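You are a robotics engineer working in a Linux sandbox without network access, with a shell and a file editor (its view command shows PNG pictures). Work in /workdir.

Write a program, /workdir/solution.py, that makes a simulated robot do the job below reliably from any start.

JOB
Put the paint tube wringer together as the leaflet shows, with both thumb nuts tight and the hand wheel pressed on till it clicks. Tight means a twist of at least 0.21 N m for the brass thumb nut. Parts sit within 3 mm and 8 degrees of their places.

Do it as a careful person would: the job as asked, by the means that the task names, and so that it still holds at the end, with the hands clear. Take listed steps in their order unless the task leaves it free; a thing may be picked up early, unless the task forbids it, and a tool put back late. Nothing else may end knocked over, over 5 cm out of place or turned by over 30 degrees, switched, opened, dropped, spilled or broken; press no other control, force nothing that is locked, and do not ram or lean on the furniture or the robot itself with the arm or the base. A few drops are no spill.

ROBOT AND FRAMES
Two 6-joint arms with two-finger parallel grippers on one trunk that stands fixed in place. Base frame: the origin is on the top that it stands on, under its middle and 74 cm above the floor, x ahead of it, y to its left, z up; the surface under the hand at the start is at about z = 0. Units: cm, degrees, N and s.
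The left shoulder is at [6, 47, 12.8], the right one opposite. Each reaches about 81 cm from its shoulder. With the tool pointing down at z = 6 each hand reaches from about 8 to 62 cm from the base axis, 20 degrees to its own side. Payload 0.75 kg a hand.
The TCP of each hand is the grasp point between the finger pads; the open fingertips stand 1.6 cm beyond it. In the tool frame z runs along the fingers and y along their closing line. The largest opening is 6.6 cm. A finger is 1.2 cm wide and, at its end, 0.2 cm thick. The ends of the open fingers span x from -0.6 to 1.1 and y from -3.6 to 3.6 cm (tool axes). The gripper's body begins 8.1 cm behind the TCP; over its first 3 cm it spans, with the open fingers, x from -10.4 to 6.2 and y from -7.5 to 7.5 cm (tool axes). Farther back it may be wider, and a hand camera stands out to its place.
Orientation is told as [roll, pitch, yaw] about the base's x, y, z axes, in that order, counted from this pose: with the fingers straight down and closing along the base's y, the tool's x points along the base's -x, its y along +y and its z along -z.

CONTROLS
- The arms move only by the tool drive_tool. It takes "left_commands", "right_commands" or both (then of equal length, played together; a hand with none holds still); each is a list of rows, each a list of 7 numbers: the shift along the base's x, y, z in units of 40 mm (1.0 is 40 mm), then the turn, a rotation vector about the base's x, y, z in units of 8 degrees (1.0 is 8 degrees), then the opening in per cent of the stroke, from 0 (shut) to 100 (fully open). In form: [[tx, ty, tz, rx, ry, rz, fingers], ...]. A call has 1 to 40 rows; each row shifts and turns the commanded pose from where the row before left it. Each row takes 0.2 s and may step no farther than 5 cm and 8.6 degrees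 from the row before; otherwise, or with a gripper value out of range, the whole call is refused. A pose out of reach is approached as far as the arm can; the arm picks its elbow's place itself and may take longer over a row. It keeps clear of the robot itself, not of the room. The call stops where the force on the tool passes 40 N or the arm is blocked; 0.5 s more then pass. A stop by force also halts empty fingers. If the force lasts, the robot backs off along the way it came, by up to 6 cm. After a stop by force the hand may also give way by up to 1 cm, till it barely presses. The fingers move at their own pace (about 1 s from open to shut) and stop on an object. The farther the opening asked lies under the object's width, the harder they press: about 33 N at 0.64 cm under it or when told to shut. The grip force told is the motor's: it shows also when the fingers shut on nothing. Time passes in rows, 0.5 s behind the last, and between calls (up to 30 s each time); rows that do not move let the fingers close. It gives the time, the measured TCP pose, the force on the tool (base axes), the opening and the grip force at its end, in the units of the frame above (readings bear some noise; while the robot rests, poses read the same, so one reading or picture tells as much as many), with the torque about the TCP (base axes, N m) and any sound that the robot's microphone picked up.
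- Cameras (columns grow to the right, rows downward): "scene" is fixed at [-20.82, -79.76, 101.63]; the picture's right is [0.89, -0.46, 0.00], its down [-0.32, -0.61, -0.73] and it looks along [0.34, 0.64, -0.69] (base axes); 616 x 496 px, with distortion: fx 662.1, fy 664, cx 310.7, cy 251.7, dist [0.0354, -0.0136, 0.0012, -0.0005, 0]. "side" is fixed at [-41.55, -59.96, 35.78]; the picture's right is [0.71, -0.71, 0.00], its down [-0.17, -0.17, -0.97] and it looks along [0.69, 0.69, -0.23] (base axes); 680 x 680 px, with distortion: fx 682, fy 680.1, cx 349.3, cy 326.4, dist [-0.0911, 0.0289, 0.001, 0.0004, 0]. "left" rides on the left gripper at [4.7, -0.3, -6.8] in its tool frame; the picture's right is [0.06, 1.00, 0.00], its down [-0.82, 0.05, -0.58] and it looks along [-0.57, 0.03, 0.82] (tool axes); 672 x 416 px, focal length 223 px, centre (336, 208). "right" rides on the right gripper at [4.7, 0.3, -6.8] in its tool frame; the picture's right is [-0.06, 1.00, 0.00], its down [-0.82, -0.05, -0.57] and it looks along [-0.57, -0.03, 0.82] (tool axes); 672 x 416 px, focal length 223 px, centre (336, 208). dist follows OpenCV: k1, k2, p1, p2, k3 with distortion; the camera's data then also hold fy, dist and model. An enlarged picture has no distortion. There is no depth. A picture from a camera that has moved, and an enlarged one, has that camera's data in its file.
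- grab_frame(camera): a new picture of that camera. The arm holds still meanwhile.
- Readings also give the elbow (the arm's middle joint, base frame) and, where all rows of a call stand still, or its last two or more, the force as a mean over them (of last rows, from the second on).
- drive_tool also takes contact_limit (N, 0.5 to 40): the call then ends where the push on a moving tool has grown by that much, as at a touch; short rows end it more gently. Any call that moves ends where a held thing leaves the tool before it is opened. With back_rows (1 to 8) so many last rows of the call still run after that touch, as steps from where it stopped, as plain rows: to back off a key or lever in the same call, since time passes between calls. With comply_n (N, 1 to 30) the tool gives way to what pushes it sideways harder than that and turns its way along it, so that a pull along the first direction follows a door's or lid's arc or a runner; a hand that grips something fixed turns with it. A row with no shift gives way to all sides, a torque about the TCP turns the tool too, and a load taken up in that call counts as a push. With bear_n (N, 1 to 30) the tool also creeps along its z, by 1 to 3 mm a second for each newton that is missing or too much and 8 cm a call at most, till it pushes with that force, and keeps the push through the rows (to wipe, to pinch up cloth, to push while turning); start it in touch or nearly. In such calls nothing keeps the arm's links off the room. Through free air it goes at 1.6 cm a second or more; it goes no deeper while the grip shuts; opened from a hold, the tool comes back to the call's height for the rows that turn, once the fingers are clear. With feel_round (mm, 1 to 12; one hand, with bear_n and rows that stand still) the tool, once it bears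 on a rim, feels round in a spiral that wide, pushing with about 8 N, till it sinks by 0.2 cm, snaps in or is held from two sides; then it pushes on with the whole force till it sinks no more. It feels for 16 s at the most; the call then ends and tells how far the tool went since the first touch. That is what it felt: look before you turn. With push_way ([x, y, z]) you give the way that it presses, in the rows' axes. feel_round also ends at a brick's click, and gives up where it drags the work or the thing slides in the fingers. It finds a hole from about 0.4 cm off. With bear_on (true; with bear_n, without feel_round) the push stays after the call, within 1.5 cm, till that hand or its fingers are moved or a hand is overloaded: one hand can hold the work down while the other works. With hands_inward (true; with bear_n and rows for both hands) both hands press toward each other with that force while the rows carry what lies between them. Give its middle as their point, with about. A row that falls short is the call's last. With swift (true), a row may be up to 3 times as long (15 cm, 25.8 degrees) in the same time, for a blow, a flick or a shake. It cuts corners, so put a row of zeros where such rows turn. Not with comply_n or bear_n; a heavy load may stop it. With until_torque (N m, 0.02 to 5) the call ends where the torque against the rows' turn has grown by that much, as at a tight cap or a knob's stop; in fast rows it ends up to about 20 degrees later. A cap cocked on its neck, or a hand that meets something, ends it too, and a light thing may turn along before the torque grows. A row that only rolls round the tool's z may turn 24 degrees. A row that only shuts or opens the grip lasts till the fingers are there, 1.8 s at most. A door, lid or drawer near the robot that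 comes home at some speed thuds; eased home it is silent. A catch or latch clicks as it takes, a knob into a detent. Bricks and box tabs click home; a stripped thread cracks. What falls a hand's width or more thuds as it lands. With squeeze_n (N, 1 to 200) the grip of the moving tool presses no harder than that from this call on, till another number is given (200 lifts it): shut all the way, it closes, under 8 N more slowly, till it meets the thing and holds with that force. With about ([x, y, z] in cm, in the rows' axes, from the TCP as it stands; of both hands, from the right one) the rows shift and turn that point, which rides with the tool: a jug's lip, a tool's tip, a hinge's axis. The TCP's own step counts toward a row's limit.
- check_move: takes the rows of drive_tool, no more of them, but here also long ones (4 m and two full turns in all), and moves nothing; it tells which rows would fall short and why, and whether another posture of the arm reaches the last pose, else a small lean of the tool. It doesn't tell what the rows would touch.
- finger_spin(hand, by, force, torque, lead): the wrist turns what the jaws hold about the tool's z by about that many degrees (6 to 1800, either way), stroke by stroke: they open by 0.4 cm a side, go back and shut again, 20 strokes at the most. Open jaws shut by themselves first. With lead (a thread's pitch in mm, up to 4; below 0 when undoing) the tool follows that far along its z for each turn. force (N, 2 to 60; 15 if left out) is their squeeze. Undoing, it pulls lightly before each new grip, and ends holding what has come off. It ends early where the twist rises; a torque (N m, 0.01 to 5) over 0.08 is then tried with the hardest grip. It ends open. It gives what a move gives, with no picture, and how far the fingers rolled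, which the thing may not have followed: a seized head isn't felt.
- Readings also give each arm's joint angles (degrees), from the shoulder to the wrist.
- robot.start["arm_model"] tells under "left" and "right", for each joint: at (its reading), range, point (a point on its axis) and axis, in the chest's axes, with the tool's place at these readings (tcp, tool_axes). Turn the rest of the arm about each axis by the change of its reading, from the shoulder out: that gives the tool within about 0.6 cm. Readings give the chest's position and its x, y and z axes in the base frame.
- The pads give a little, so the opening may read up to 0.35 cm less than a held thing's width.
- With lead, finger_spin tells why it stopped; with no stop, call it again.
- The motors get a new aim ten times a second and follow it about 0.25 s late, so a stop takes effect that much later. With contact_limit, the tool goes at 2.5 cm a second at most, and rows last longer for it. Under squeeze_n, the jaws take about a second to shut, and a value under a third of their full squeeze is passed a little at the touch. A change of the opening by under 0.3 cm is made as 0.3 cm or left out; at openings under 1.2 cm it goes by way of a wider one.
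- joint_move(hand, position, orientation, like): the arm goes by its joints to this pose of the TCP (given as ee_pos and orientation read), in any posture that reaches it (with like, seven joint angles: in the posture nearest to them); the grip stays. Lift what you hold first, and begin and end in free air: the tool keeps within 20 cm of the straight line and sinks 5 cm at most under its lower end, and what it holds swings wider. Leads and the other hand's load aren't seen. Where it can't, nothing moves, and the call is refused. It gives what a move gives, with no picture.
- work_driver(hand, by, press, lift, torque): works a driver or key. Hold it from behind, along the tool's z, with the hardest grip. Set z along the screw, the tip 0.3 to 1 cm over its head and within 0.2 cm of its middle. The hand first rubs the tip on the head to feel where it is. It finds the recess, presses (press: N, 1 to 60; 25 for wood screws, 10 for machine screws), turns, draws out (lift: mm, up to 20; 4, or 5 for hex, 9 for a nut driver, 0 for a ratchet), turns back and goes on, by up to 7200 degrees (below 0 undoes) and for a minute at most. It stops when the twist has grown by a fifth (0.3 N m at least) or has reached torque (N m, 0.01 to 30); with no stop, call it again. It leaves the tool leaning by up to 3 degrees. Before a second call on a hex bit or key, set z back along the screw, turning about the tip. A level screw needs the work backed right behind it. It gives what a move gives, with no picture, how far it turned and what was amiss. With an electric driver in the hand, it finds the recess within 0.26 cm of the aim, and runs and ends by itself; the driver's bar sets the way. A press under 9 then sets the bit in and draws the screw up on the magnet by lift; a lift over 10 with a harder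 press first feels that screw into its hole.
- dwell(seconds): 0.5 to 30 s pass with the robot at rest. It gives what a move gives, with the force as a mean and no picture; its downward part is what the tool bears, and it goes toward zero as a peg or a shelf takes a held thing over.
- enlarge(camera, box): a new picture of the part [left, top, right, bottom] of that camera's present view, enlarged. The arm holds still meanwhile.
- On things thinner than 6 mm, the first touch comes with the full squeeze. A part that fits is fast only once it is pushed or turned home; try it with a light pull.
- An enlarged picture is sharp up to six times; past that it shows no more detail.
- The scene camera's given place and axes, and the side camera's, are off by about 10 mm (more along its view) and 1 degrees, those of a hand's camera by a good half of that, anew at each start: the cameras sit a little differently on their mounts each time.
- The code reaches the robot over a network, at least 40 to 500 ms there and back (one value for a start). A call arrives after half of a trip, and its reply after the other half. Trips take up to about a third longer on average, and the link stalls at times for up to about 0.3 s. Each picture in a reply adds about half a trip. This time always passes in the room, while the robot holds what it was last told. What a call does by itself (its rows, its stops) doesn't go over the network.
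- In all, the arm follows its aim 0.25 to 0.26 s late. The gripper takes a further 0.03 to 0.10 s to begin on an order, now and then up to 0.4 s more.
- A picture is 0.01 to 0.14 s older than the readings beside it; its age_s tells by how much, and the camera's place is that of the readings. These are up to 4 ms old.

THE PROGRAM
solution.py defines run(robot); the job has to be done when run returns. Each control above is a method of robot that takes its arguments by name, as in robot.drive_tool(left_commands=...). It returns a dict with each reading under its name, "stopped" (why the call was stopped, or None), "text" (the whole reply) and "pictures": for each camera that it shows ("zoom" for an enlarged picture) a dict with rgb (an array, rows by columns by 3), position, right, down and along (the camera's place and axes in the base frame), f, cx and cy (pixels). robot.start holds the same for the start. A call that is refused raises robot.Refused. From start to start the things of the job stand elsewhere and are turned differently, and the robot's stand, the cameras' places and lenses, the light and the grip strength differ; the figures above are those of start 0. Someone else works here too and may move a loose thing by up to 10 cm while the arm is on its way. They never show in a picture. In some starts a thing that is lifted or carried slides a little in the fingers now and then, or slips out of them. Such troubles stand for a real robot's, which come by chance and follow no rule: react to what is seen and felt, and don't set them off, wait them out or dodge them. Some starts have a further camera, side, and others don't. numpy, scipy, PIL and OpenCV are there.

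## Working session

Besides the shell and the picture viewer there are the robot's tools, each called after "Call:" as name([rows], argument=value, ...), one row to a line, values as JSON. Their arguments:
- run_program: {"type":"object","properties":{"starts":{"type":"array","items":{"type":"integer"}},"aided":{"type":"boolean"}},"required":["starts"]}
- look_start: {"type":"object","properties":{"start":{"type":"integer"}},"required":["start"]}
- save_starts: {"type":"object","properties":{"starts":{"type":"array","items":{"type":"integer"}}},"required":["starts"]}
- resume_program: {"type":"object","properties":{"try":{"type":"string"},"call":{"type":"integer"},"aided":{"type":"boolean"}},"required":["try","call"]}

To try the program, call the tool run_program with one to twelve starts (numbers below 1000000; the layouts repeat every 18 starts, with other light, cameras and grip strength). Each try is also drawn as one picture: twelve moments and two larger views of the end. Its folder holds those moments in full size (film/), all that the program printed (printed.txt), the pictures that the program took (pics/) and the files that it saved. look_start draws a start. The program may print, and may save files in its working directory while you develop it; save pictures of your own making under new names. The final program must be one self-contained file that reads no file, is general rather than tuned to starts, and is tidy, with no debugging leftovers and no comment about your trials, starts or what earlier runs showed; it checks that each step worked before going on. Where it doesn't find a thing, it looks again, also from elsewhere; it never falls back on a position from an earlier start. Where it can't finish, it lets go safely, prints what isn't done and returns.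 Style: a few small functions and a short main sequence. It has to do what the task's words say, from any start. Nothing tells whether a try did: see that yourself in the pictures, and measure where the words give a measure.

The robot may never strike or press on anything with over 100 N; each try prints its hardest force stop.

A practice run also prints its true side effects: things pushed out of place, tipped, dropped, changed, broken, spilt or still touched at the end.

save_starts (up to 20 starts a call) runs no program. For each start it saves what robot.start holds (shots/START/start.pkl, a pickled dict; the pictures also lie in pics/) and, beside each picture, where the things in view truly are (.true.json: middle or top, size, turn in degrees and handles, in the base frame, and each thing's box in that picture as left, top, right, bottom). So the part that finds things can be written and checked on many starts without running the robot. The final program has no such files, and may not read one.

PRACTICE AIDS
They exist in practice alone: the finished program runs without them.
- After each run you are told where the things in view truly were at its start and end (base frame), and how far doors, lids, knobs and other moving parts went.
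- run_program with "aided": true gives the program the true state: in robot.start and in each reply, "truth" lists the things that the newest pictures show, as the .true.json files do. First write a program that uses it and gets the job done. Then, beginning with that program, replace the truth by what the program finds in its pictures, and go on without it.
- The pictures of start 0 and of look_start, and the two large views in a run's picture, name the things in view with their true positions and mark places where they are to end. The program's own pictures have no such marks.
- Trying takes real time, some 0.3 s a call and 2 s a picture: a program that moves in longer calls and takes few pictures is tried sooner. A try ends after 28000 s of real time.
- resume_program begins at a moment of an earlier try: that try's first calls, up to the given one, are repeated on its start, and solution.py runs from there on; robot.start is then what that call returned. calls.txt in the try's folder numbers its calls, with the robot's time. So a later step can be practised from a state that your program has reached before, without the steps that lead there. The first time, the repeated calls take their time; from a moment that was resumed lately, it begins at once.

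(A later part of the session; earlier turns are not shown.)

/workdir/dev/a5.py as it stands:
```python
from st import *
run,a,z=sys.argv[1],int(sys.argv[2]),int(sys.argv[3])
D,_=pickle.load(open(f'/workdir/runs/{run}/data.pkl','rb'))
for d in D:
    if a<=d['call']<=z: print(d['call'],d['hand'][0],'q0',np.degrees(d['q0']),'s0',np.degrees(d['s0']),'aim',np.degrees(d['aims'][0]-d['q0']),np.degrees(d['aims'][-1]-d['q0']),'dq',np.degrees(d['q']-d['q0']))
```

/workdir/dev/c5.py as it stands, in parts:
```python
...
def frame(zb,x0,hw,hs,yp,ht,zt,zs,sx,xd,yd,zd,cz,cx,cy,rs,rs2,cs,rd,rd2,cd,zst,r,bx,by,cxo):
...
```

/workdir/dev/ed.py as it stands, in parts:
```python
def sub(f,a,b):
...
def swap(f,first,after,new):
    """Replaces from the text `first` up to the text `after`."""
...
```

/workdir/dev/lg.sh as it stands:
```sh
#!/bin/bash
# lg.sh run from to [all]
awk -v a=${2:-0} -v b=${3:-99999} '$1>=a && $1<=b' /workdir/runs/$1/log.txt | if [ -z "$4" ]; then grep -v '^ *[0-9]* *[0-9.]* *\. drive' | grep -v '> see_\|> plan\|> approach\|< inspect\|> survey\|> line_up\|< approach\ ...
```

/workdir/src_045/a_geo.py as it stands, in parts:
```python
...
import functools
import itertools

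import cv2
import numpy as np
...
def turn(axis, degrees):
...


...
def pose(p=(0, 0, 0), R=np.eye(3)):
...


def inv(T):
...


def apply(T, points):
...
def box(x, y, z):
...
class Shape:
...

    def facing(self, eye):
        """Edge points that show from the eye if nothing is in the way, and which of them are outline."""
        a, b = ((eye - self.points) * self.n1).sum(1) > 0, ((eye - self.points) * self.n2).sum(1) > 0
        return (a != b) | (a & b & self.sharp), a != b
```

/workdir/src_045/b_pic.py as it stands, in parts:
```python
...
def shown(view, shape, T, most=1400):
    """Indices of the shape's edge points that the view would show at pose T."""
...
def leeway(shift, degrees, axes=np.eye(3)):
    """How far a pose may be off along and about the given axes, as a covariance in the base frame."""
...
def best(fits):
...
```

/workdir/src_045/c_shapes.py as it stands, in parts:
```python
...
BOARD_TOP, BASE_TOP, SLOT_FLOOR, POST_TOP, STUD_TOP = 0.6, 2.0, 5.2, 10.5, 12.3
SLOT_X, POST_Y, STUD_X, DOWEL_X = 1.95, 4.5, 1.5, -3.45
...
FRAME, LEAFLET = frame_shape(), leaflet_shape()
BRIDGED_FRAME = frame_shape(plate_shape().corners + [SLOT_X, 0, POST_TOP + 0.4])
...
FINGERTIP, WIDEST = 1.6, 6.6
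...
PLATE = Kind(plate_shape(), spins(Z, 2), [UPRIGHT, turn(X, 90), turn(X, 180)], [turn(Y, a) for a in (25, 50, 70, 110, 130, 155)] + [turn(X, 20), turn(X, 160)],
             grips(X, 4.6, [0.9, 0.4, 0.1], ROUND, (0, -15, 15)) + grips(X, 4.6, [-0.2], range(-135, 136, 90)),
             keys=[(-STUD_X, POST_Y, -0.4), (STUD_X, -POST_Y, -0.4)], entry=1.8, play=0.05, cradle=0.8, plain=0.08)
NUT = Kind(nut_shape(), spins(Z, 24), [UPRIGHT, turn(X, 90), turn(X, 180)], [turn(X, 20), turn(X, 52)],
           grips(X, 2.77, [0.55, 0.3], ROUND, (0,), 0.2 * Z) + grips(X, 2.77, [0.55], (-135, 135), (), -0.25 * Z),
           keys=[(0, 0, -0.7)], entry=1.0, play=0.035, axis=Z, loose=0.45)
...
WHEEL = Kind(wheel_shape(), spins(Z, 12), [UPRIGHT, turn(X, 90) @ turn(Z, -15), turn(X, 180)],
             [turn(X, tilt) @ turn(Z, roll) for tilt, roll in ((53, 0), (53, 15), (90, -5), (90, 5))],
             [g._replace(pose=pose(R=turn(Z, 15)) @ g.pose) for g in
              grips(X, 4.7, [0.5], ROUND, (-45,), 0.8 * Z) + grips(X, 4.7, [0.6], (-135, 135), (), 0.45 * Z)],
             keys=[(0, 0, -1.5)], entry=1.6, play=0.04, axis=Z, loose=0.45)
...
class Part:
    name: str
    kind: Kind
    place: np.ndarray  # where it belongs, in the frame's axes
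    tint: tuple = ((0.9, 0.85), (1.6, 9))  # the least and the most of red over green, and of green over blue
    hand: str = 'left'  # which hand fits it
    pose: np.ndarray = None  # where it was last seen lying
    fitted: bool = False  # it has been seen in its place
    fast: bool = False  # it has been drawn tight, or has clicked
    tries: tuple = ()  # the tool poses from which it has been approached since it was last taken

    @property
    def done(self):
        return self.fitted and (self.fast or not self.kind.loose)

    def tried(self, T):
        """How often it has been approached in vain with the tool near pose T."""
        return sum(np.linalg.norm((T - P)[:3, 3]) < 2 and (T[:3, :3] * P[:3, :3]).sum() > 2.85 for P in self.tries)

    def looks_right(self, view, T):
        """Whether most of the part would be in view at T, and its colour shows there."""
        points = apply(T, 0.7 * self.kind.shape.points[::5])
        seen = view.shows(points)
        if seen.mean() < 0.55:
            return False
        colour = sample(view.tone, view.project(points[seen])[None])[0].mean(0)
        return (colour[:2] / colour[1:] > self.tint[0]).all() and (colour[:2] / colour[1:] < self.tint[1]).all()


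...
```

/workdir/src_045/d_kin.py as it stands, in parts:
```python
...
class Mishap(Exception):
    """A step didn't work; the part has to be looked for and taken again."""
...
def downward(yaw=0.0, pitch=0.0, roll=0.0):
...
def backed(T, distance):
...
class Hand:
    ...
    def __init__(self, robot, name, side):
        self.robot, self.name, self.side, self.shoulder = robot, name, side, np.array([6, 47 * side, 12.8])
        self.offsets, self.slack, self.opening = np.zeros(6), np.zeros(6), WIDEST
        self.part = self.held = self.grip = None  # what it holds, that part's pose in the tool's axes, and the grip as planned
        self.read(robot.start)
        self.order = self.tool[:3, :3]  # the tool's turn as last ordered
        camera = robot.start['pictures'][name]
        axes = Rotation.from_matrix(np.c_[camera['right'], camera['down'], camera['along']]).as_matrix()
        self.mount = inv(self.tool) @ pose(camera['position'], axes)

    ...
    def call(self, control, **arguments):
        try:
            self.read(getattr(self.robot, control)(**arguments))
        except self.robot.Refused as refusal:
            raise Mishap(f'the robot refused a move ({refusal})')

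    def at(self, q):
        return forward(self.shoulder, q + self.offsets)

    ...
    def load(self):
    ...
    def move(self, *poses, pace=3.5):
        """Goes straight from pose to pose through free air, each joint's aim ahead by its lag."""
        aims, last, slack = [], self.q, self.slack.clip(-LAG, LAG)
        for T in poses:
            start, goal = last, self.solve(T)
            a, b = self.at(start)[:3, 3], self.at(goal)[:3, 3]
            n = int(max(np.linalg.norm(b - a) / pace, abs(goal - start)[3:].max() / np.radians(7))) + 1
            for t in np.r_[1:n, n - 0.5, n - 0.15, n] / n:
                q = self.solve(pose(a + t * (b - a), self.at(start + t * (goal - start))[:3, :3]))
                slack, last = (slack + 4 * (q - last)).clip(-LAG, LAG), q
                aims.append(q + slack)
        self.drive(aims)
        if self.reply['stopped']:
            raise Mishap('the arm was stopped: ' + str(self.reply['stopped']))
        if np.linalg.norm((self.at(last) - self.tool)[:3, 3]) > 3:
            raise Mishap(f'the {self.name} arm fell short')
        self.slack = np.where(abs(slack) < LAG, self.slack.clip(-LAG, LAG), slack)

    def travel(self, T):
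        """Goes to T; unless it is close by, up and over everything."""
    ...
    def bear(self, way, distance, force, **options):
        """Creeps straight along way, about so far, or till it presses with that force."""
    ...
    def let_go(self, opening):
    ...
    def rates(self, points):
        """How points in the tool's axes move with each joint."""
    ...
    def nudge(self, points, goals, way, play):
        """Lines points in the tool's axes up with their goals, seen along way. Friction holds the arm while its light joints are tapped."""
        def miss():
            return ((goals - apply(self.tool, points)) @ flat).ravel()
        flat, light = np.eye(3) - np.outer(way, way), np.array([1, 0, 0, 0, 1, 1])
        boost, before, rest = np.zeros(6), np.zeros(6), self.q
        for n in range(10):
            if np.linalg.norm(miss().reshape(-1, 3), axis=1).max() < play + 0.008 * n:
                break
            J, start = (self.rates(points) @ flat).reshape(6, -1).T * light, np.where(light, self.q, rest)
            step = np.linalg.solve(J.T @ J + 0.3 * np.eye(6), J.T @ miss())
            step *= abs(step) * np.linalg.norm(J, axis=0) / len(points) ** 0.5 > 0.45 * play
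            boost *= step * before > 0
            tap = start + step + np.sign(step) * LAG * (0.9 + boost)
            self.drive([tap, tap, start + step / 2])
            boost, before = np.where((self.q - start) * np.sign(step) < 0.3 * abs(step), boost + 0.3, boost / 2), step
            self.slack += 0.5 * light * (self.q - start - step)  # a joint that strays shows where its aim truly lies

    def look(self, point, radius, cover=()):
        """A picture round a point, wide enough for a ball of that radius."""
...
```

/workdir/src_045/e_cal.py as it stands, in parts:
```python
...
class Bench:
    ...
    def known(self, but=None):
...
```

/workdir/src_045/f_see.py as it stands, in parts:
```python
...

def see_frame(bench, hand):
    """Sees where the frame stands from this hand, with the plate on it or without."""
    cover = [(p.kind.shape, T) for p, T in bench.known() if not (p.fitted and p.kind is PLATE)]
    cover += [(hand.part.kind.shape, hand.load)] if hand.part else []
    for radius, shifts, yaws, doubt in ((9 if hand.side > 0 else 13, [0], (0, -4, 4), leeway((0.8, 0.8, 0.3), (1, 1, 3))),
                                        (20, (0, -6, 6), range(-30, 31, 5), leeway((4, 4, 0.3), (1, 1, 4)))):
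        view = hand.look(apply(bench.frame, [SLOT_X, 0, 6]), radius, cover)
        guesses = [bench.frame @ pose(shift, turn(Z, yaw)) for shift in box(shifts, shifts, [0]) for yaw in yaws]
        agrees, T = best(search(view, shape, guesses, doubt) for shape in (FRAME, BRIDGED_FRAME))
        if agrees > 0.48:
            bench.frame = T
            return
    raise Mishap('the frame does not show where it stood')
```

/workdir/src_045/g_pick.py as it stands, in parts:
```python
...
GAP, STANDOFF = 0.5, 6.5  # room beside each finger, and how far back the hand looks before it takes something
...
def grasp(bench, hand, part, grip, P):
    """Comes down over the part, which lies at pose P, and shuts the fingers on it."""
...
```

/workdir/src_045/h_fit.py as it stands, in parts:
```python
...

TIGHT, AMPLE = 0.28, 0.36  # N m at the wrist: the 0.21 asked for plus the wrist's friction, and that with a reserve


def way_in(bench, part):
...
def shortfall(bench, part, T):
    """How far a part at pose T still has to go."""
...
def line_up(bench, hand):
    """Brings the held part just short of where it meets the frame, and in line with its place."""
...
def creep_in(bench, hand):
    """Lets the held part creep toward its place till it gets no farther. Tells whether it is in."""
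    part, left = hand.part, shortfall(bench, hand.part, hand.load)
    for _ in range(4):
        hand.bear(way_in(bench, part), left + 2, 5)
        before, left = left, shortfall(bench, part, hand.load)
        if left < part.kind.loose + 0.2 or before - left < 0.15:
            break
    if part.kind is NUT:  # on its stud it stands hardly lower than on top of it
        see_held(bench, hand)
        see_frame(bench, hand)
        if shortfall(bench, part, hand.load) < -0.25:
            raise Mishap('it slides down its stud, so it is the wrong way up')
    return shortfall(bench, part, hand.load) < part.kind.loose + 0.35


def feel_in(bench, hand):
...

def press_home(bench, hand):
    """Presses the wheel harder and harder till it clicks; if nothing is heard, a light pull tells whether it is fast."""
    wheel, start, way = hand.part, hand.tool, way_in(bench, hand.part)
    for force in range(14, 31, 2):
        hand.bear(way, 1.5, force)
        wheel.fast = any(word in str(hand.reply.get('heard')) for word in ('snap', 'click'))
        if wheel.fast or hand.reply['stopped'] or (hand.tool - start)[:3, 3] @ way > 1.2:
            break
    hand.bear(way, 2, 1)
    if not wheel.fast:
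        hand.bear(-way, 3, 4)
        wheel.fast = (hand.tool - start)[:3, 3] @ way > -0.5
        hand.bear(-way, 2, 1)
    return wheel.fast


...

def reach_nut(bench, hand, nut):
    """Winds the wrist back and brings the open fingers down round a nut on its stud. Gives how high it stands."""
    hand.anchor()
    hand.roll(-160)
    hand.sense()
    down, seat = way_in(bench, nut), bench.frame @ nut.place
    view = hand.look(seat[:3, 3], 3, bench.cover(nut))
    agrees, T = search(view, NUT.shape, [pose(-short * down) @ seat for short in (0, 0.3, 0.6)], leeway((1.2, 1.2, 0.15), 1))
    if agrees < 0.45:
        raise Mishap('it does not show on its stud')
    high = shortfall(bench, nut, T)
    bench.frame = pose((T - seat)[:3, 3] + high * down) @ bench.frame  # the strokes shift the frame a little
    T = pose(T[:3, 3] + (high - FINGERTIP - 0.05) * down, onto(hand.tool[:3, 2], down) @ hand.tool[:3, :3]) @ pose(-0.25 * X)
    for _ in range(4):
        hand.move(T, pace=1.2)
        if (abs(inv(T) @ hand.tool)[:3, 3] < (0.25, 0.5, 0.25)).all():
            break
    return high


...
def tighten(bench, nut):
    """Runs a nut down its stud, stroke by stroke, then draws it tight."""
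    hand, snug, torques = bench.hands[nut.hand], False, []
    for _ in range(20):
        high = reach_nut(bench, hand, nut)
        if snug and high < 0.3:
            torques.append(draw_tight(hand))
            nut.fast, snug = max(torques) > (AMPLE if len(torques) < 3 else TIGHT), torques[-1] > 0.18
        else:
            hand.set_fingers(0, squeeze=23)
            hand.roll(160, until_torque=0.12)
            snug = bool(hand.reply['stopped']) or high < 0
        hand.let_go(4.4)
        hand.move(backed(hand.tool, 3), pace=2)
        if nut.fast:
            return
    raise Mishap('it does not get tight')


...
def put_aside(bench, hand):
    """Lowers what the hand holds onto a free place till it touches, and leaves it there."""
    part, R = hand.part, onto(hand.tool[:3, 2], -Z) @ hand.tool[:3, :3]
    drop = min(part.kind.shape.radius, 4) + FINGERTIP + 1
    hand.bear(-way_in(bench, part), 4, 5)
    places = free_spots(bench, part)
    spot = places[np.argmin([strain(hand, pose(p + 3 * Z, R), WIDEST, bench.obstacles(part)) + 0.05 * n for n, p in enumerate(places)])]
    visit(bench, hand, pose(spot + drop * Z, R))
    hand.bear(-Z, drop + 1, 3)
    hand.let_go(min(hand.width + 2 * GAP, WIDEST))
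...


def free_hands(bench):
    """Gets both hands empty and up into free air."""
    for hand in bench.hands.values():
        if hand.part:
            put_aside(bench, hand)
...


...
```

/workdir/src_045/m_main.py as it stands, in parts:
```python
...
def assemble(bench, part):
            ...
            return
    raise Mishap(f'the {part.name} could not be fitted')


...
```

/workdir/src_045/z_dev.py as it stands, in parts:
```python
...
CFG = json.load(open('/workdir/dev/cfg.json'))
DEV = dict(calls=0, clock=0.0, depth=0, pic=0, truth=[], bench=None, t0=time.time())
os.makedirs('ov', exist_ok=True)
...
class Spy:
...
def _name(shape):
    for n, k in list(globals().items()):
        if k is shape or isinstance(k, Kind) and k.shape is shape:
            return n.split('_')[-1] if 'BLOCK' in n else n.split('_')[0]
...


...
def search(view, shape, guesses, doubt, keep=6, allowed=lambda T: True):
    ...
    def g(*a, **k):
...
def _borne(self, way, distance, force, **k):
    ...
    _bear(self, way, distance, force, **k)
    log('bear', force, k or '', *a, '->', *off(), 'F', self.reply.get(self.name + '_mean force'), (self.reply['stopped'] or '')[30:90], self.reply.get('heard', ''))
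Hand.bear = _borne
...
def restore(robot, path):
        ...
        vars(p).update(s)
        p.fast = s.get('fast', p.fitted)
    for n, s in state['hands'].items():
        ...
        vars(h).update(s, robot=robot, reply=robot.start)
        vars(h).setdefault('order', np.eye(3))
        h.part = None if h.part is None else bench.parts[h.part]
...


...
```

```bash
cd /workdir && dev/lg.sh 045_start72 246 262 all | cut -c1-230; echo; dev/lg.sh 045_start73 184 197 all | cut -c1-230; echo; dev/lg.sh 045_start84 148 178 | cut -c1-200
```

```text
 246 882.1 . drive_ l 4 [17.67 -4.17 5.69] w 1.62 F [-0.6 1. -6.3] tq [-0.22, -0.12, -0.03] 
 246 882.1 > see_held left
 247 882.1 see BLOCK 0.68 [17.71 -4.39 4.69] rot [ -0.2 -0.3 -119.3] #115
 247 882.1 < see_held 0.04 cpu 0.3
 247 882.1 < fetch None cpu 16.3
 248 891.8 . drive_ l 38 [30.81 13.43 16.56] w 1.62 F [ 0.5 -1.4 4.1] tq [0.19, 0.16, -0.02] 
 248 891.8 CHECKPOINT holding red pressure block real 2360 cpu 371
 248 891.8 > slide_in left
 249 893.6 . drive_ l 4 [30.54 13.71 14.79] w 1.62 F [ 7.5 -10.8 1.7] tq [0.21, 0.09, 0.0] 
 249 893.6 > see_held left
 250 893.6 see BLOCK 0.72 [30.79 13.58 13.84] rot [-0.1 -0.5 0.7] #116
 250 893.6 < see_held 0.02 cpu 0.3
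 250 893.6 > see_frame left
 251 893.6 see FRAME 0.74 [29.23 8.94 -0.01] rot [0. 0.1 0.6] #117
 251 893.6 see BRIDGED 0.62 [29.24 8.94 0.02] rot [0. 0.1 0.4] #118
 252 898.6 . drive_ l 4 [30.91 13.59 12.65] w 1.62 F [ 0.5 -1.2 4.4] tq [0.25, 0.04, 0.0] 
 252 898.6 > see_held left
 253 898.6 see BLOCK 0.78 [31.14 13.46 11.69] rot [0. 0.1 0.5] #119
 253 898.6 < see_held 0.01 cpu 0.3
 253 898.6 > see_frame left
 254 898.6 see FRAME 0.78 [29.27 8.95 0.07] rot [ 0. -0.1 0.7] #120
 254 898.6 see BRIDGED 0.59 [29.26 8.95 0.1 ] rot [0.1 0.1 0.5] #121
 254 898.6 nudge [0.01 0.01 0. 0.01 0.01 0. ] -> [0.01 0.01 0. 0.01 0.01 0. ] 0 calls
 254 898.6 > creep_in left
 255 906.0 . drive_ l 17 {'bear_n': 5, 'push_way': [0.0013235073442918114, 0.00040320853881817655, -0.9999990428751326]} [30.93 13.56 10.78] w 1.62 F [ 2.4 -2.3 18. ] tq [0.13, 0.16, -0.05] 
 255 906.0 bear 5 [-0.02 -0.01 1.91] [ 0. 0.2 -0.1] -> [-0.01 -0.06 0.04] [-0.4 0.1 -0.3] F [0.06, -0.13, 8.21] 
 255 906.0 < creep_in True cpu 0.0
 255 906.0 < slide_in None cpu 3.0
 256 907.5 . drive_ l 1 {'squeeze_n': 200} [30.94 13.74 10.78] w 2.14 F [-0.9 2.5 16.2] tq [0.13, 0.23, -0.09] 
 257 910.5 . drive_ l 8 [32.13 12.47 19.79] w 2.23 F [-1. 0.5 -5.6] tq [-0.14, -0.17, 0.03] 
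 257 910.5 CHECKPOINT mishap red pressure block real 2394 cpu 374
 257 910.5 > recover red pressure block
 258 912.0 . drive_ l 1 {'squeeze_n': 200} [32.14 12.47 19.93] w 2.72 F [ 2.7 -2.6 -1.6] tq [0.14, 0.21, 0.03] 
 259 913.6 . drive_ l 3 [32.14 12.45 19.99] w 2.72 F [ 0.7 -3.6 -1.5] tq [0.02, 0.02, -0.01] 
 260 914.9 . drive_ r 1 {'squeeze_n': 200} [ 25.62 -32. 32.26] w 3.12 F [2.6 0.3 2.3] tq [-0.08, 0.19, 0.04] 
 261 916.5 . drive_ r 3 [ 25.59 -31.97 32.25] w 3.12 F [0.5 1. 0.9] tq [-0.09, 0.06, -0.03] 
 262 918.2 . drive_ l 3 [31. 13.87 18.32] w 6.59 F [ 2.3 -4.7 3.2] tq [-0.19, -0.12, 0.0] 
 262 918.2 > check left red pressure block grip(w1.75 z[ 0. 0. -1.] p[0. 0. 1.2] True)
 262 918.2 > see_frame left

 184 541.2 see BLOCK 0.79 [30.67 13.87 13.7 ] rot [ 0.3 -0.6 1.1] #97
 184 541.2 < see_held 0.01 cpu 0.2
 184 541.2 > see_frame left
 185 541.2 see FRAME 0.83 [28.93 9.26 0.02] rot [-0. -0.2 1.3] #98
 185 541.2 see BRIDGED 0.66 [28.93 9.25 0.02] rot [-0. -0.2 1.2] #99
 186 544.5 . drive_ l 4 [30.54 13.05 12.55] w 1.62 F [ 0.5 -2. 4.9] tq [0.31, 0.08, -0.04] 
 186 544.5 > see_held left
 187 544.5 see BLOCK 0.82 [30.66 13.93 11.79] rot [-0.2 -0.3 1.3] #100
 187 544.5 < see_held 0.01 cpu 0.2
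 187 544.5 > see_frame left
 188 544.5 see FRAME 0.84 [28.97 9.26 0.07] rot [-0.1 -0.3 1.3] #101
 188 544.5 see BRIDGED 0.66 [28.96 9.26 0.08] rot [-0.1 -0.2 1.3] #102
 189 547.4 . drive_ l 3 [30.49 12.99 12.5 ] w 1.62 F [-0.8 0.1 -1.7] tq [0.24, 0.08, -0.02] 
 190 548.7 . drive_ l 3 [30.71 12.89 12.55] w 1.62 F [-0.2 0.1 -2.3] tq [-0.27, -0.13, -0.01] 
 190 548.7 nudge [ 0.1 -0.11 0. 0.1 -0.11 0. ] -> [-0.08 0.06 -0. -0.08 0.05 -0. ] 2 calls
 190 548.7 > creep_in left
 191 553.0 . drive_ l 18 {'bear_n': 5, 'push_way': [0.004415190810704146, -0.001903598105473357, -0.9999884411353729]} [30.64 12.87 10.6 ] w 1.62 F [ 1.1 -2.2 14.6] tq [0.26, 0.2, -0.01] 
 191 553.0 bear 5 [ 0.07 -0.05 2.01] [-0.6 -0.3 0.2] -> [ 0.01 -0.06 0.06] [-0.5 -0.2 0.3] F [-0.27, 0.25, 7.21] 
 191 553.0 < creep_in True cpu 0.0
 191 553.0 < slide_in None cpu 2.7
 192 554.0 . drive_ l 1 {'squeeze_n': 200} [30.72 13.02 10.58] w 2.1 F [ 0.1 2.2 16.1] tq [0.26, 0.24, -0.09] 
 193 556.3 . drive_ l 8 [31.86 11.59 19.66] w 2.23 F [-0.1 -0.9 -6. ] tq [-0.24, -0.1, -0.01] 
 193 556.3 CHECKPOINT mishap red pressure block real 1812 cpu 252
 193 556.3 > recover red pressure block
 194 557.3 . drive_ l 1 {'squeeze_n': 200} [31.84 11.64 19.72] w 2.73 F [ 0.9 -1.5 -5.2] tq [-0.27, -0.14, -0.03] 
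 195 558.6 . drive_ l 3 [31.98 11.67 19.93] w 2.73 F [-2.1 -0.2 -4.9] tq [-0.17, -0.13, -0.01] 
 196 559.6 . drive_ r 1 {'squeeze_n': 200} [ 25.58 -32.5 32.23] w 3.12 F [ 1.8 -0.3 2.1] tq [-0.06, 0.18, 0.03] 
 197 560.9 . drive_ r 3 [ 25.58 -32.5 32.23] w 3.12 F [2.7 0.7 2.6] tq [-0.06, 0.17, 0.05] 

 151 726.0 see BLOCK 0.74 [27.63 -7.8 4.89] rot [ 0.3 0.5 -26.9] #82
 151 726.0 < see_held 0.12 cpu 0.3
 152 730.6 CHECKPOINT holding white spacer block real 2369 cpu 500
 152 730.6 > slide_in left
 154 732.3 see BLOCK 0.77 [31.04 13.36 13.62] rot [ 0.3 -0.1 -0.2] #83
 154 732.3 < see_held 0.00 cpu 0.3
 155 732.3 see FRAME 0.82 [29.25 8.85 0.09] rot [-0.2 0. -0.5] #84
 155 732.3 see BRIDGED 0.54 [29.26 8.84 0.11] rot [-0.2 -0.2 -0.4] #85
 157 735.9 see BLOCK 0.77 [31.21 13.41 11.73] rot [-0.5 0.4 -0.4] #86
 157 735.9 < see_held 0.00 cpu 0.3
 158 735.9 see FRAME 0.80 [29.3 8.82 0.14] rot [-0.2 -0. -0.6] #87
 158 735.9 see BRIDGED 0.62 [29.31 8.82 0.17] rot [-0.3 -0.2 -0.5] #88
 158 735.9 nudge [ 0.08 -0.05 0. 0.08 -0.06 0. ] -> [ 0.08 -0.05 0. 0.08 -0.06 0. ] 0 calls
 158 735.9 > creep_in left
 159 744.6 bear 5 [-0.08 0.08 4.5 ] [-0.2 0.4 0.2] -> [-0.05 -0.03 0.06] [-0.3 0.1 -0.5] F [0.39, -0.08, 7.71] 
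 159 744.6 < creep_in True cpu 0.0
 159 744.6 < slide_in None cpu 3.2
 161 748.1 > check left white spacer block grip(w1.75 z[ 0.26 0. -0.97] p[-0.31 0. 1.16] True)
 162 748.1 see FRAME 0.83 [29.26 8.89 0.06] rot [-0.2 0. -0.6] #89
 162 748.1 see BRIDGED 0.61 [29.26 8.89 0.07] rot [-0.2 -0.1 -0.6] #90
 163 748.1 see BLOCK 0.52 [30.79 13.46 7.71] rot [ 1.2 2.9 -1.1] #91
 163 748.1 < check False cpu 2.2
 163 748.1 CHECKPOINT mishap white spacer block real 2406 cpu 506
 163 748.1 > recover white spacer block
 168 759.4 > check left white spacer block grip(w1.75 z[ 0. 0. -1.] p[0. 0. 1.2] True)
 169 759.4 see FRAME 0.79 [29.28 8.91 0.02] rot [-0.1 0. -0.5] #92
 169 759.4 see BRIDGED 0.58 [29.28 8.91 0.03] rot [-0.1 0.1 -0.7] #93
 170 759.4 see BLOCK 0.70 [31.3 13.32 7.2 ] rot [ 0.4 -0.5 -1.1] #94
 170 759.4 < check True cpu 2.5
 170 759.4 < recover None cpu 2.6
 170 759.4 CHECKPOINT before steel roller real 2422 cpu 508
 170 759.4 > fetch steel roller
 170 759.4 < plan (left,grip(w2.48 z[ 0. 0. -1.] p[0. 0. 0.7] True),[32.04 28.96 2.2 ],None) cpu 0.1
 171 768.7 > inspect left steel roller [32.04 28.96 2.2 ]
 172 768.7 see STEEL 0.69 [32.03 28.95 2.39] rot [ 0.1 -0.6 -0.6] #95 up [0.01 0. 1. ] OK [0.69 0.68 0.69 0.68]
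 172 768.7 > grasp left steel roller grip(w2.48 z[ 0. 0. -1.] p[0. 0. 0.7] True) [32.03 28.95 2.39]
 174 773.3 see STEEL 0.62 [32.07 28.92 2.44] rot [ 0.6 -0.2 -0.6] #96
 175 775.1 nudge [ 0.07 -0.2 -0. ] -> [0.06 0.03 0. ] 1 calls
```

```bash
cd /workdir && cat > dev/b9.py <<'E'
import pickle,glob,sys,numpy as np
np.set_printoptions(precision=1,suppress=True,linewidth=200)
for r in sys.argv[1:]:
    D,_=pickle.load(open(f'/workdir/runs/{r}/data.pkl','rb'))
    print(r)
    for i,d in enumerate(D):
        s0=np.degrees(d['s0'])
        if abs(s0[1])>1.5 or abs(s0[2])>1.2:
            e=np.degrees(d['q']-d['aims'][-1])
            p=D[i-1]
            print(d['call'],d['hand'][0],len(d['aims']),'s0',s0,'err',e,'prevF',np.array(p['F']),p['mean'],p['part'],len(p['aims']))
E
python3 dev/b9.py 045_start72 045_start73 045_start84 | cut -c1-200
```

```text
045_start72
125 l 7 s0 [ 0.3  1.6  0.5 -0.   0.5 -0. ] err [-0.5  1.6 -0.8  0.4 -0.3 -0.6] prevF [-0.5  1.7  4.1] [0.96, -1.7, 6.6] white spacer block 31
218 l 8 s0 [ 0.2  2.1  1.7 -0.1 -0.1 -0.2] err [ 0.1  1.4 -3.3 -0.   1.2 -0. ] prevF [ 2.8 -5.  11.4] [1.7, -3.22, 9.06] red pressure block 8
257 l 7 s0 [-0.2  4.5  2.6  0.1 -0.5 -0.5] err [-0.2  0.5 -4.2 -0.1  0.   0. ] prevF [ 2.4 -2.3 18. ] [0.06, -0.13, 8.21] red pressure block 17
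368 l 4 s0 [0.2 1.6 0.7 0.1 0.4 0. ] err [-0.2 -0.2 -0.9 -0.1 -0.2  0.1] prevF [ 1.6 -2.9  3.5] None None 5
433 l 7 s0 [ 0.1  1.9  1.  -0.3 -0.  -0. ] err [-0.3  0.6 -0.7  0.3 -0.7 -0. ] prevF [ 2.3 -0.8 17.2] [-0.4, 0.53, 11.62] thumb nut 10
045_start73
92 l 7 s0 [0.1 2.8 1.  0.  0.  0. ] err [ 0.1  1.2 -2.   0.   0.1  0.2] prevF [ 1.2 -2.1 12.8] [0.75, -0.99, 7.06] white spacer block 30
193 l 7 s0 [-0.3  4.3  2.5  0.  -0.6 -0.5] err [-0.1  0.5 -4.2 -0.5 -0.4  0.5] prevF [ 1.1 -2.2 14.6] [-0.27, 0.25, 7.21] red pressure block 18
045_start84
229 l 8 s0 [ 0.1  2.8  1.7 -0.2  0.2  0.2] err [ 0.1  1.5 -3.2  0.   0.8 -0. ] prevF [ 2.8 -2.8 14.5] [1.88, -2.98, 8.57] red pressure block 19
266 l 7 s0 [-0.3  2.6  1.4  0.1 -0.5 -0.2] err [-0.1  0.9 -1.5 -0.3 -0.2 -0.2] prevF [ 1.9 -3.6 15.7] [1.31, -1.4, 7.57] red pressure block 16
```

```bash
cd /workdir && python3 dev/a5.py 045_start76 526 536; python3 dev/a5.py 045_start88 505 530 | tail -32 | cut -c1-220; cat dev/q1.py
```

```text
526 r q0 [ 49.99 -58.18  94.82  57.57  34.52  89.11] s0 [ 0.19  1.12 -0.55  0.21  0.31 -0.2 ] aim [ 0.96  1.83 -2.19 -1.7   0.58  2.65] [ 1.73  2.56 -3.86 -3.21  0.87  5.13] dq [ 1.55  1.4  -3.17 -2.76  0.34  4.68]
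529 r q0 [ 51.54 -56.78  91.66  54.81  34.86  93.78] s0 [ 0.19  1.12 -0.55 -0.21  0.31  0.2 ] aim [-5.61  0.    0.    0.   12.11  0.  ] [-2.72  0.    0.    0.    5.91  0.  ] dq [-3.    0.1   0.01 -0.1   6.59  0.34]
530 r q0 [ 48.54 -56.67  91.66  54.71  41.45  94.13] s0 [ 1.5  -0.1  -0.01  0.1  -3.3  -0.17] aim [ 3.85 -0.1  -0.01  0.1  -7.74  3.32] [ 1.84 -0.1  -0.01  0.1  -3.73  1.57] dq [ 0.71  0.    0.04  0.14 -1.27  1.59]
531 r q0 [ 49.25 -56.67  91.7   54.85  40.18  95.71] s0 [-0.35 -0.1  -0.05 -0.04  0.63 -0.79] aim [ 1.65 -0.1  -0.05 -0.04 -3.22  4.91] [ 0.71 -0.1  -0.05 -0.04 -1.42  2.36] dq [ 1.07 -0.03 -0.02  0.06 -2.27  3.3 ]
532 r q0 [ 50.32 -56.7   91.68  54.91  37.91  99.01] s0 [-0.54 -0.07 -0.03 -0.1   1.14 -1.65] aim [-4.42 -0.07 -0.03 -0.1   9.55  4.16] [-2.12 -0.07 -0.03 -0.1   4.63  1.99] dq [-2.   -0.01  0.02 -0.37  4.5   3.78]
533 r q0 [ 48.33 -56.71  91.7   54.54  42.41 102.79] s0 [ 1.   -0.07 -0.05  0.27 -2.25 -1.89] aim [ 2.41 -0.07 -0.05  0.27 -4.67  3.63] [ 1.12 -0.07 -0.05  0.27 -2.2   1.72] dq [ 0.58 -0.04  0.09  0.31 -0.99  3.6 ]
534 r q0 [ 48.91 -56.75  91.8   54.85  41.42 106.39] s0 [-0.29 -0.03 -0.14 -0.04  0.49 -1.8 ] aim [ 1.79 -0.03 -0.14 -0.04 -3.3   5.52] [ 0.78 -0.03 -0.14 -0.04 -1.47  2.67] dq [ 1.24  0.04 -0.07 -0.62 -2.13  4.73]
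535 r q0 [ 50.15 -56.72  91.72  54.23  39.29 111.12] s0 [-0.62 -0.06 -0.07  0.58  1.06 -2.36] aim [ 0.19  1.12 -0.55 -0.21 -0.31  0.2 ] [ 0.19  1.12 -0.55 -0.21 -0.31  0.2 ] dq [ 2.4   2.61 -4.74 -3.07 -1.4   6.32]
536 r q0 [ 52.55 -54.11  86.99  51.16  37.89 117.44] s0 [ 0.19  1.12 -0.55 -0.21 -0.31  0.2 ] aim [ 0.19  1.12 -0.55 -0.21 -0.13  0.2 ] [ 0.19  1.12 -0.55 -0.21 -0.13  0.2 ] dq [ 0.01  0.04 -0.05 -0.01  0.    0.02]
506 l q0 [-85.8  -43.96  56.56   0.1   63.45   4.42] s0 [-0.19 -1.12 -0.55  0.21  0.31 -0.2 ] aim [-0.15 -2.22 -3.84  0.24  4.69 -0.31] [  7.44 -16.33  21.23  17.7    8.45 -86.42] dq [  6.36 -16.71  18.73  19.72  11.86 -
507 l q0 [-79.45 -60.67  75.29  19.83  75.3  -82.76] s0 [ 0.19  1.12  0.55  0.21 -0.31 -0.2 ] aim [ 0.64  1.14  2.42 -1.2  -3.09  0.3 ] [ 1.09  1.23  4.23 -2.19 -5.87  0.41] dq [ 0.93  0.28  3.72 -2.01 -5.52  0.44]
510 l q0 [-78.51 -60.39  79.    17.82  69.78 -82.32] s0 [ 0.19  1.12  0.55 -0.21 -0.31  0.2 ] aim [-0.44  1.49  1.83  0.89 -2.13 -1.41] [-0.68  1.89  3.06  1.57 -3.95 -2.59] dq [-0.51  0.77  2.35  1.19 -3.35 -2.34]
513 l q0 [-79.02 -59.61  81.35  19.01  66.44 -84.66] s0 [-0.19  1.12  0.55  0.21 -0.31 -0.2 ] aim [ 0.23  0.    0.    0.   -0.33  0.  ] [ 0.03  0.    0.    0.   -0.03  0.  ] dq [-0.09 -0.    0.41  0.27 -0.45 -0.42]
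514 l q0 [-79.11 -59.61  81.77  19.28  65.99 -85.08] s0 [ 0.05  0.   -0.41 -0.27  0.22  0.21] aim [ 0.29  0.   -0.41 -0.27 -0.42  0.  ] [ 0.03  0.   -0.41 -0.27 -0.07  0.  ] dq [ 0.3  -0.02 -0.09 -0.28 -0.37  0.15]
515 l q0 [-78.82 -59.64  81.67  19.    65.62 -84.93] s0 [-0.15  0.02 -0.32  0.01  0.18 -0.07] aim [-0.27  0.02 -0.32  0.01  0.58  0.  ] [-0.05  0.02 -0.32  0.01  0.15  0.  ] dq [-0.2  -0.02 -0.03  0.14  0.49 -0.23]
516 l q0 [-79.02 -59.66  81.65  19.14  66.11 -85.16] s0 [ 0.1   0.04 -0.29 -0.13 -0.25  0.12] aim [-0.    1.12  0.55  0.21 -0.31 -0.2 ] [-0.    1.12  0.55  0.21 -0.31 -0.2 ] dq [ 0.04  1.31  2.42  0.91 -3.95 -1.49]
518 l q0 [-78.98 -58.34  84.03  20.05  62.18 -86.64] s0 [-0.07  0.47 -0.25 -0.04  0.44 -0.03] aim [-0.66 -2.17 -1.31 -0.44  2.16  0.35] [-2.43 -5.71 -5.3  -1.4   9.84  1.14] dq [-2.32 -3.93 -4.1  -1.08  9.07  1.06]
521 l q0 [-81.3  -62.27  79.93  18.97  71.25 -85.58] s0 [-0.19 -1.12 -0.55 -0.21  0.31  0.2 ] aim [-0.23 -2.36 -3.52 -0.5   4.35  1.41] [ 44.27 -35.97   1.5  -17.54  35.02 139.12] dq [ 44.82 -33.25  -1.12 -18.45  37.46 1
522 r q0 [ 38.03 -97.19  81.45  -3.64 105.75 -53.51] s0 [-0.19 -1.12  0.55 -0.21  0.31  0.2 ] aim [-0.19 -1.12  0.55 -0.21  0.31  0.2 ] [ 23.69  47.22  -0.77 -39.18 -19.04   3.25] dq [ 23.84  46.59  -0.97 -38.65 -19.21  
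524 r q0 [ 61.87 -50.6   80.47 -42.29  86.54 -51.3 ] s0 [-0.19  1.12  0.55  0.21 -0.31  0.2 ] aim [-2.03  0.66  2.9  -1.43 -2.78  0.71] [-3.94  0.91  5.01 -2.67 -5.22  1.11] dq [-3.78 -0.03  4.77 -2.7  -5.07  0.81]
526 r q0 [ 58.09 -50.63  85.24 -44.98  81.47 -50.49] s0 [-0.19  0.94  0.55 -0.21 -0.31  0.2 ] aim [-1.01  1.4   1.58 -0.7  -1.77  0.67] [-2.72  2.07  3.46 -1.69 -4.66  1.52] dq [-2.49  0.94  2.86 -1.51 -4.13  1.57]
528 r q0 [ 55.58 -49.69  88.2  -46.57  77.2  -48.91] s0 [-0.19  1.12  0.55 -0.21 -0.31  0.2 ] aim [-0.12 -2.61 -1.03  0.46  1.79 -1.54] [-0.19 -5.39 -2.37  0.96  4.84 -4.35] dq [ 0.03 -4.39 -2.61  1.12  4.8  -4.47]
530 r q0 [ 55.61 -54.09  85.59 -45.45  82.   -53.38] s0 [-0.19 -1.12 -0.55  0.21  0.31 -0.2 ] aim [ 0.26 -3.52 -2.3   0.29  3.5  -2.86] [ -3.93 -16.73  32.85 117.52 -55.05 -51.48] dq [ -3.89 -17.89  32.51 114.92 -55.31 -
from st import *
import lib
from multiprocessing import Pool
def setup(lay,rng=None):
    b=load('044_start66/ck_54.pkl'); tr=truth(lay)
    f=[t for t in tr if t['name']=='wringer frame'][0]; b.frame=pose([*f['centre'][:2],0],turn(Z,f['yaw']+90))
    l=[t for t in tr if t['name']=='wringer leaflet'][0]; b.leaflet=pose([*l['centre'][:2],0],turn(Z,l['yaw']+90))
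    used=[]
    for p in b.parts:
        t=[t for t in tr if t['name'].endswith(p.name) and not any(t is u for u in used) and not any(np.allclose(t['centre'],u['centre'],atol=.5) for u in used)][0]; used.append(t)
        R=turn(Z,t['yaw']+90)
        if 'roller' in p.name: R=np.eye(3)
        if 'wheel' in p.name: R=turn(Z,t['yaw']-150+WY)@turn(X,53) if t['tilt']>20 else np.eye(3)
        p.pose=pose(t['centre'],R)
    for h in b.hands.values():
        h.offsets=np.zeros(6) if rng is None else rng.normal(0,1,6)*np.radians([2,.7,.7,3,2,2]); h.slack=np.zeros(6); h.q=h.solve(station(h)); h.reply=dict(stopped=None); h.opening=6.6
    return b
WY=90
def run1(lay):
    b=setup(lay,np.random.default_rng(lay)); out=[]; rec=[]
    def drive(self,aims,**k):
        for a in aims: rec.append((self,a))
        self.q=aims[-1]-0*self.slack
    Hand.drive=drive
    def report():
        worst=dict(pole=99,hand=99,lim=0,arms=99); qs={h:None for h in b.hands.values()}
        for h,q in rec:
            T=h.at(q); w=backed(T,WRIST)[:3,3]
            worst['pole']=min(worst['pole'],np.hypot(*np.linspace(h.shoulder,w,40)[:,:2].T).min())
            worst['hand']=min(worst['hand'],np.hypot(*apply(T,hand_points(6.6)[0])[:,:2].T).min())
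            worst['lim']=max(worst['lim'],np.degrees(q[4]))
        rec.clear(); return ' '.join(f'{k} {v:.0f}' for k,v in worst.items() if (k=='pole' and v<7) or (k=='hand' and v<5) or (k=='lim' and v>119))
    for p in b.parts:
        s=''
        for n in range(4):
            w=plan(b,p)
            if w is None: s+=' NOPLAN'; break
            h,g,P,later=w; s+=f' {h.name[0]}{between((P@g.pose)[:3,2],-Z):.0f}'
            visit(b,h,backed(P@g.pose,STANDOFF)); h.move(P@g.pose); h.move(pose(4*Z)@h.tool)
            if later is None:
                visit(b,h,backed(b.frame@p.place@g.pose,5)); break
            h.travel(pose(3*Z)@later@g.pose); h.move(later@g.pose); h.move(backed(h.tool,STANDOFF)); p.pose=b.lying(p.kind,later[:3,3],onto(later[:3,2],Z)@later[:3,:3]); s+=f'>{later[:2,3].round()}'
        p.fitted=True; r=report()
        out.append(f'{p.name.split()[-1][:2]}{s}'+(f' !{r} at {P[:2,3].round()}' if r else ''))
    return f'{lay:2d} '+' | '.join(out)
if __name__=='__main__':
    for r in Pool(2).imap(run1,range(18)): print(r)
```

```bash
cd /workdir/dev && cat ed.py && cat > /tmp/e1.py <<'E'
from ed import *
sub('a_geo.py', "import itertools\n", "import itertools\nimport re\n")
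sub('a_geo.py', '''    def facing(self, eye):''', '''    def holding(self, things):
        """This shape with other (shape, pose) in it, which may hide its edges."""
        whole = copy.copy(self)
        whole.planes = self.planes + [planes @ inv(T) for shape, T in things for planes in shape.planes]
        return whole

    def facing(self, eye):''')
sub('c_shapes.py', '''             [g._replace(pose=pose(R=turn(Z, 15)) @ g.pose) for g in
''', '''             [g._replace(pose=pose(R=turn(Z, 15)) @ g.pose, final=g.final and g.pose[2, 0] > 0) for g in  # the camera has to see its face
''')
sub('c_shapes.py', "fitted: bool = False  # it has been seen in its place\n    fast: bool = False  # it has been drawn tight, or has clicked",
    "fitted: bool = False  # it has been seen in its place, or has clicked into it\n    tight: bool = False")
sub('c_shapes.py', "return self.fitted and (self.fast or not self.kind.loose)", "return self.fitted and (self.tight or self.kind is not NUT)")
sub('d_kin.py', '''            raise Mishap(f'the robot refused a move ({refusal})')
''', '''            raise Mishap(f'the robot refused a move ({refusal})')
        if self.part and self.part.kind is WHEEL and re.search('snap|click', str(self.reply.get('heard'))):
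            self.part.fitted = True
''')
sub('d_kin.py', "self.offsets, self.slack, self.opening = np.zeros(6), np.zeros(6), WIDEST", "self.offsets, self.slack, self.opening, self.knocks = np.zeros(6), np.zeros(6), WIDEST, 0")
sub('d_kin.py', '''            raise Mishap('the arm was stopped: ''', '''            self.knocks += 1
            raise Mishap('the arm was stopped: ''')
sub('d_kin.py', "self.tool)[:3, 3]) > 3:", "self.tool)[:3, 3]) > 4.5:")
sub('d_kin.py', '''        flat, light = np.eye(3) - np.outer(way, way), np.array([1, 0, 0, 0, 1, 1])
''', '''
        def effect(chosen):
            return (self.rates(points) @ flat).reshape(6, -1).T * chosen
        flat = np.eye(3) - np.outer(way, way)
        light = max(np.array([[1, 0, 0, 0, 1, 1], [1, 0, 0, 1, 0, 1]]), key=lambda chosen: np.linalg.svd(effect(chosen))[1][1])
''')
sub('d_kin.py', "J, start = (self.rates(points) @ flat).reshape(6, -1).T * light, np.where(light, self.q, rest)", "J, start = effect(light), np.where(light, self.q, rest)")
swap('f_see.py', 'def see_frame', None, '''def see_frame(bench, hand, newest=None):
    """Sees where the frame stands from this hand, with the plate on it or without. The newest part may be in it already."""
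    cover = [(p.kind.shape, T) for p, T in bench.known() if not p.fitted] + ([(hand.part.kind.shape, hand.load)] if hand.part else [])
    inside = [(p.kind.shape, p.place) for p in bench.parts if (p.fitted or p is newest) and p.kind is not PLATE]
    shapes = FRAME.holding(inside), BRIDGED_FRAME.holding(inside)
    for radius, shifts, yaws, doubt in ((9 if hand.side > 0 else 13, [0], (0, -4, 4), leeway((0.8, 0.8, 0.3), (1, 1, 3))),
                                        (20, (0, -6, 6), range(-30, 31, 5), leeway((4, 4, 0.3), (1, 1, 4)))):
        view = hand.look(apply(bench.frame, [SLOT_X, 0, 6]), radius, cover)
        guesses = [bench.frame @ pose(shift, turn(Z, yaw)) for shift in box(shifts, shifts, [0]) for yaw in yaws]
        least = 0.6 * len(shown(view, shapes[0], bench.frame))
        agrees, T = best(search(view, shape, guesses, doubt, allowed=lambda T: len(shown(view, shapes[0], T)) > least) for shape in shapes)
        if agrees > 0.48:
            bench.frame = T
            return
    raise Mishap('the frame does not show where it stood')
''')
sub('h_fit.py', "    return shortfall(bench, part, hand.load) < part.kind.loose + 0.35\n", "    return part.fitted or shortfall(bench, part, hand.load) < part.kind.loose + 0.35\n")
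swap('h_fit.py', 'def press_home', 'def reach_nut', '''def hold_down(bench, hand):
    """Sets the shut fingers on the bridge plate, and leaves them pressing there."""
    hand.opening = 0
    hand.travel(bench.frame @ pose([SLOT_X, 0, STUD_TOP + 2], downward(roll=-25)))
    hand.bear(-Z, 3, 12, bear_on=True)


def press_home(bench, hand):
    """Presses the wheel harder and harder till it clicks. Before the frame would slide, the other hand holds it."""
    wheel = hand.part
    for force in range(14, 29, 2):
        if wheel.fitted or hand.reply['stopped']:
            break
        if force == FIRM:
            hold_down(bench, bench.hands['left'])
        hand.bear(way_in(bench, wheel), 1.5, force)
    hand.bear(way_in(bench, wheel), 2, 1)
    return wheel.fitted


def draw_out(bench, hand):
    """Draws the held part back the way it goes in. Tells whether it is free of the frame."""
    part = hand.part
    hand.bear(-way_in(bench, part), np.clip(part.kind.entry + 3 - shortfall(bench, part, hand.load), 2, 8), 6)
    return np.linalg.norm((bench.frame @ part.place - hand.load)[:3, 3]) > part.kind.entry


def slide_in(bench, hand):
    """Puts the held part into its place. Where it sticks, it feels for the way in, or draws back and begins anew."""
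    free = shortfall(bench, hand.part, hand.load) > hand.part.kind.entry
    for _ in range(4):
        if free:
            line_up(bench, hand)
        if (creep_in(bench, hand) or feel_in(bench, hand)) and (hand.part.kind is not WHEEL or press_home(bench, hand)):
            return
        free = draw_out(bench, hand)
    raise Mishap('it will not go in')


def check(bench, hand, part, grip):
    """Looks whether the part shows in its place, from over this grip. One that has stuck on its way in is taken again."""
    see_frame(bench, hand, part)
    kind, home = part.kind, bench.frame @ part.place
    view = hand.look(home[:3, 3], kind.shape.radius + 1.5, bench.cover(part))
    guesses = [pose(-short * way_in(bench, part)) @ home for short in np.arange(0, kind.entry + 0.1, 0.3)]
    agrees, T = search(view, kind.shape, guesses, leeway(0.2, 3))
    part.fitted = agrees > 0.54 and shortfall(bench, part, T) < kind.loose + 0.3 and kind is not WHEEL
    if agrees > 0.54 and not part.fitted:
        grasp(bench, hand, part, grip, T)
    return part.fitted or hand.part is part


def fit_part(bench, hand):
    part, grip = hand.part, hand.grip
    slide_in(bench, hand)
    hand.let_go(min(grip.width + (3 * GAP if part.kind.loose else GAP), WIDEST))
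    hand.move(backed(hand.tool, 6), pace=1.2)
    if not (part.fitted or check(bench, hand, part, grip)):
        raise Mishap('it does not show in its place')


''')
sub('h_fit.py', "friction, and that with a reserve\n", "friction, and that with a reserve\nFIRM = 20  # N: a push that is not far from sliding the frame\n")
sub('h_fit.py', "nut.fast, snug =", "nut.tight, snug =")
sub('h_fit.py', "if nut.fast:", "if nut.tight:")
sub('h_fit.py', "    hand.bear(-way_in(bench, part), 4, 5)\n    places", "    places")
sub('h_fit.py', '''    """Gets both hands empty and up into free air."""
    for hand in bench.hands.values():
        if hand.part:''', '''    """Gets both hands empty and up into free air. What sticks in the frame is left there."""
    for hand in bench.hands.values():
        if hand.part and not hand.part.fitted and draw_out(bench, hand):''')
sub('m_main.py', '''            return
    raise Mishap(f'the {part.name} could''', '''            return
        if sum(hand.knocks for hand in bench.hands.values()) > 3:
            raise Mishap('the arms keep meeting something unseen')
    raise Mishap(f'the {part.name} could''')
sub('z_dev.py', "if k is shape or isinstance(k, Kind) and k.shape is shape:", "if isinstance(k, Shape) and k.points is shape.points or isinstance(k, Kind) and k.shape is shape:")
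sub('z_dev.py', "p.fast = s.get('fast', p.fitted)", "p.tight = s.get('tight', s.get('fast', p.fitted))")
sub('z_dev.py', "vars(h).setdefault('order', np.eye(3))", "vars(h).setdefault('order', np.eye(3)); vars(h).setdefault('knocks', 0)")
sub('z_dev.py', "DEV = dict(", "FIRM = CFG.get('firm', FIRM)\nDEV = dict(")
sub('z_dev.py', "(self.reply['stopped'] or '')[30:90], self.reply.get('heard', ''))", "(self.reply['stopped'] or '')[30:90], 'HEARD', self.reply.get('heard', ''))")
E
python3 /tmp/e1.py 2>&1 || PYTHONPATH=. python3 /tmp/e1.py; cd .. ; grep -n 'fast' src/*.py; grep -n 'snap' runs/045_start72/log.txt | cut -c1-400
```

```text
def sub(f,a,b):
    f='/workdir/src/'+f; s=open(f).read(); assert s.count(a)==1,(f,a,s.count(a)); open(f,'w').write(s.replace(a,b))
def swap(f,first,after,new):
    """Replaces from the text `first` up to the text `after`."""
    f='/workdir/src/'+f; s=open(f).read(); i=s.index(first); j=s.index(after,i+1) if after else len(s); open(f,'w').write(s[:i]+new+s[j:])
Traceback (most recent call last):
  File "/tmp/e1.py", line 1, in <module>
    from ed import *
ModuleNotFoundError: No module named 'ed'
src/z_dev.py:180:        p.tight = s.get('tight', s.get('fast', p.fitted))
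1387: 666 1931.4  . drive_ r 2 {'bear_n': 9, 'push_way': [-0.21395672458135326, 0.9768426142196037, 0.0010134352608559237], 'feel_round': 4} [33.66  4.59  6.44] w 4.61 F [-1.2 -0.5  1. ] tq [-0.05, -0.11, -0.18] stopped in row 2 (right hand): it sank and bears again, or is held from two sides; the commanded pose is now the measured one the right tool went since the first touch: [-0.39, 1.24, -0.05
1388: 666 1931.4  bear 9 {'feel_round': 4} [ 0.67 -1.2  -0.16] [-1.2 -0.3  3.2] -> [ 0.27  0.03 -0.21] [-1.5 -0.3  2.1] F [-7.57, -17.66, 3.22]  it sank and bears again, or is held from two sides; the com snap
```

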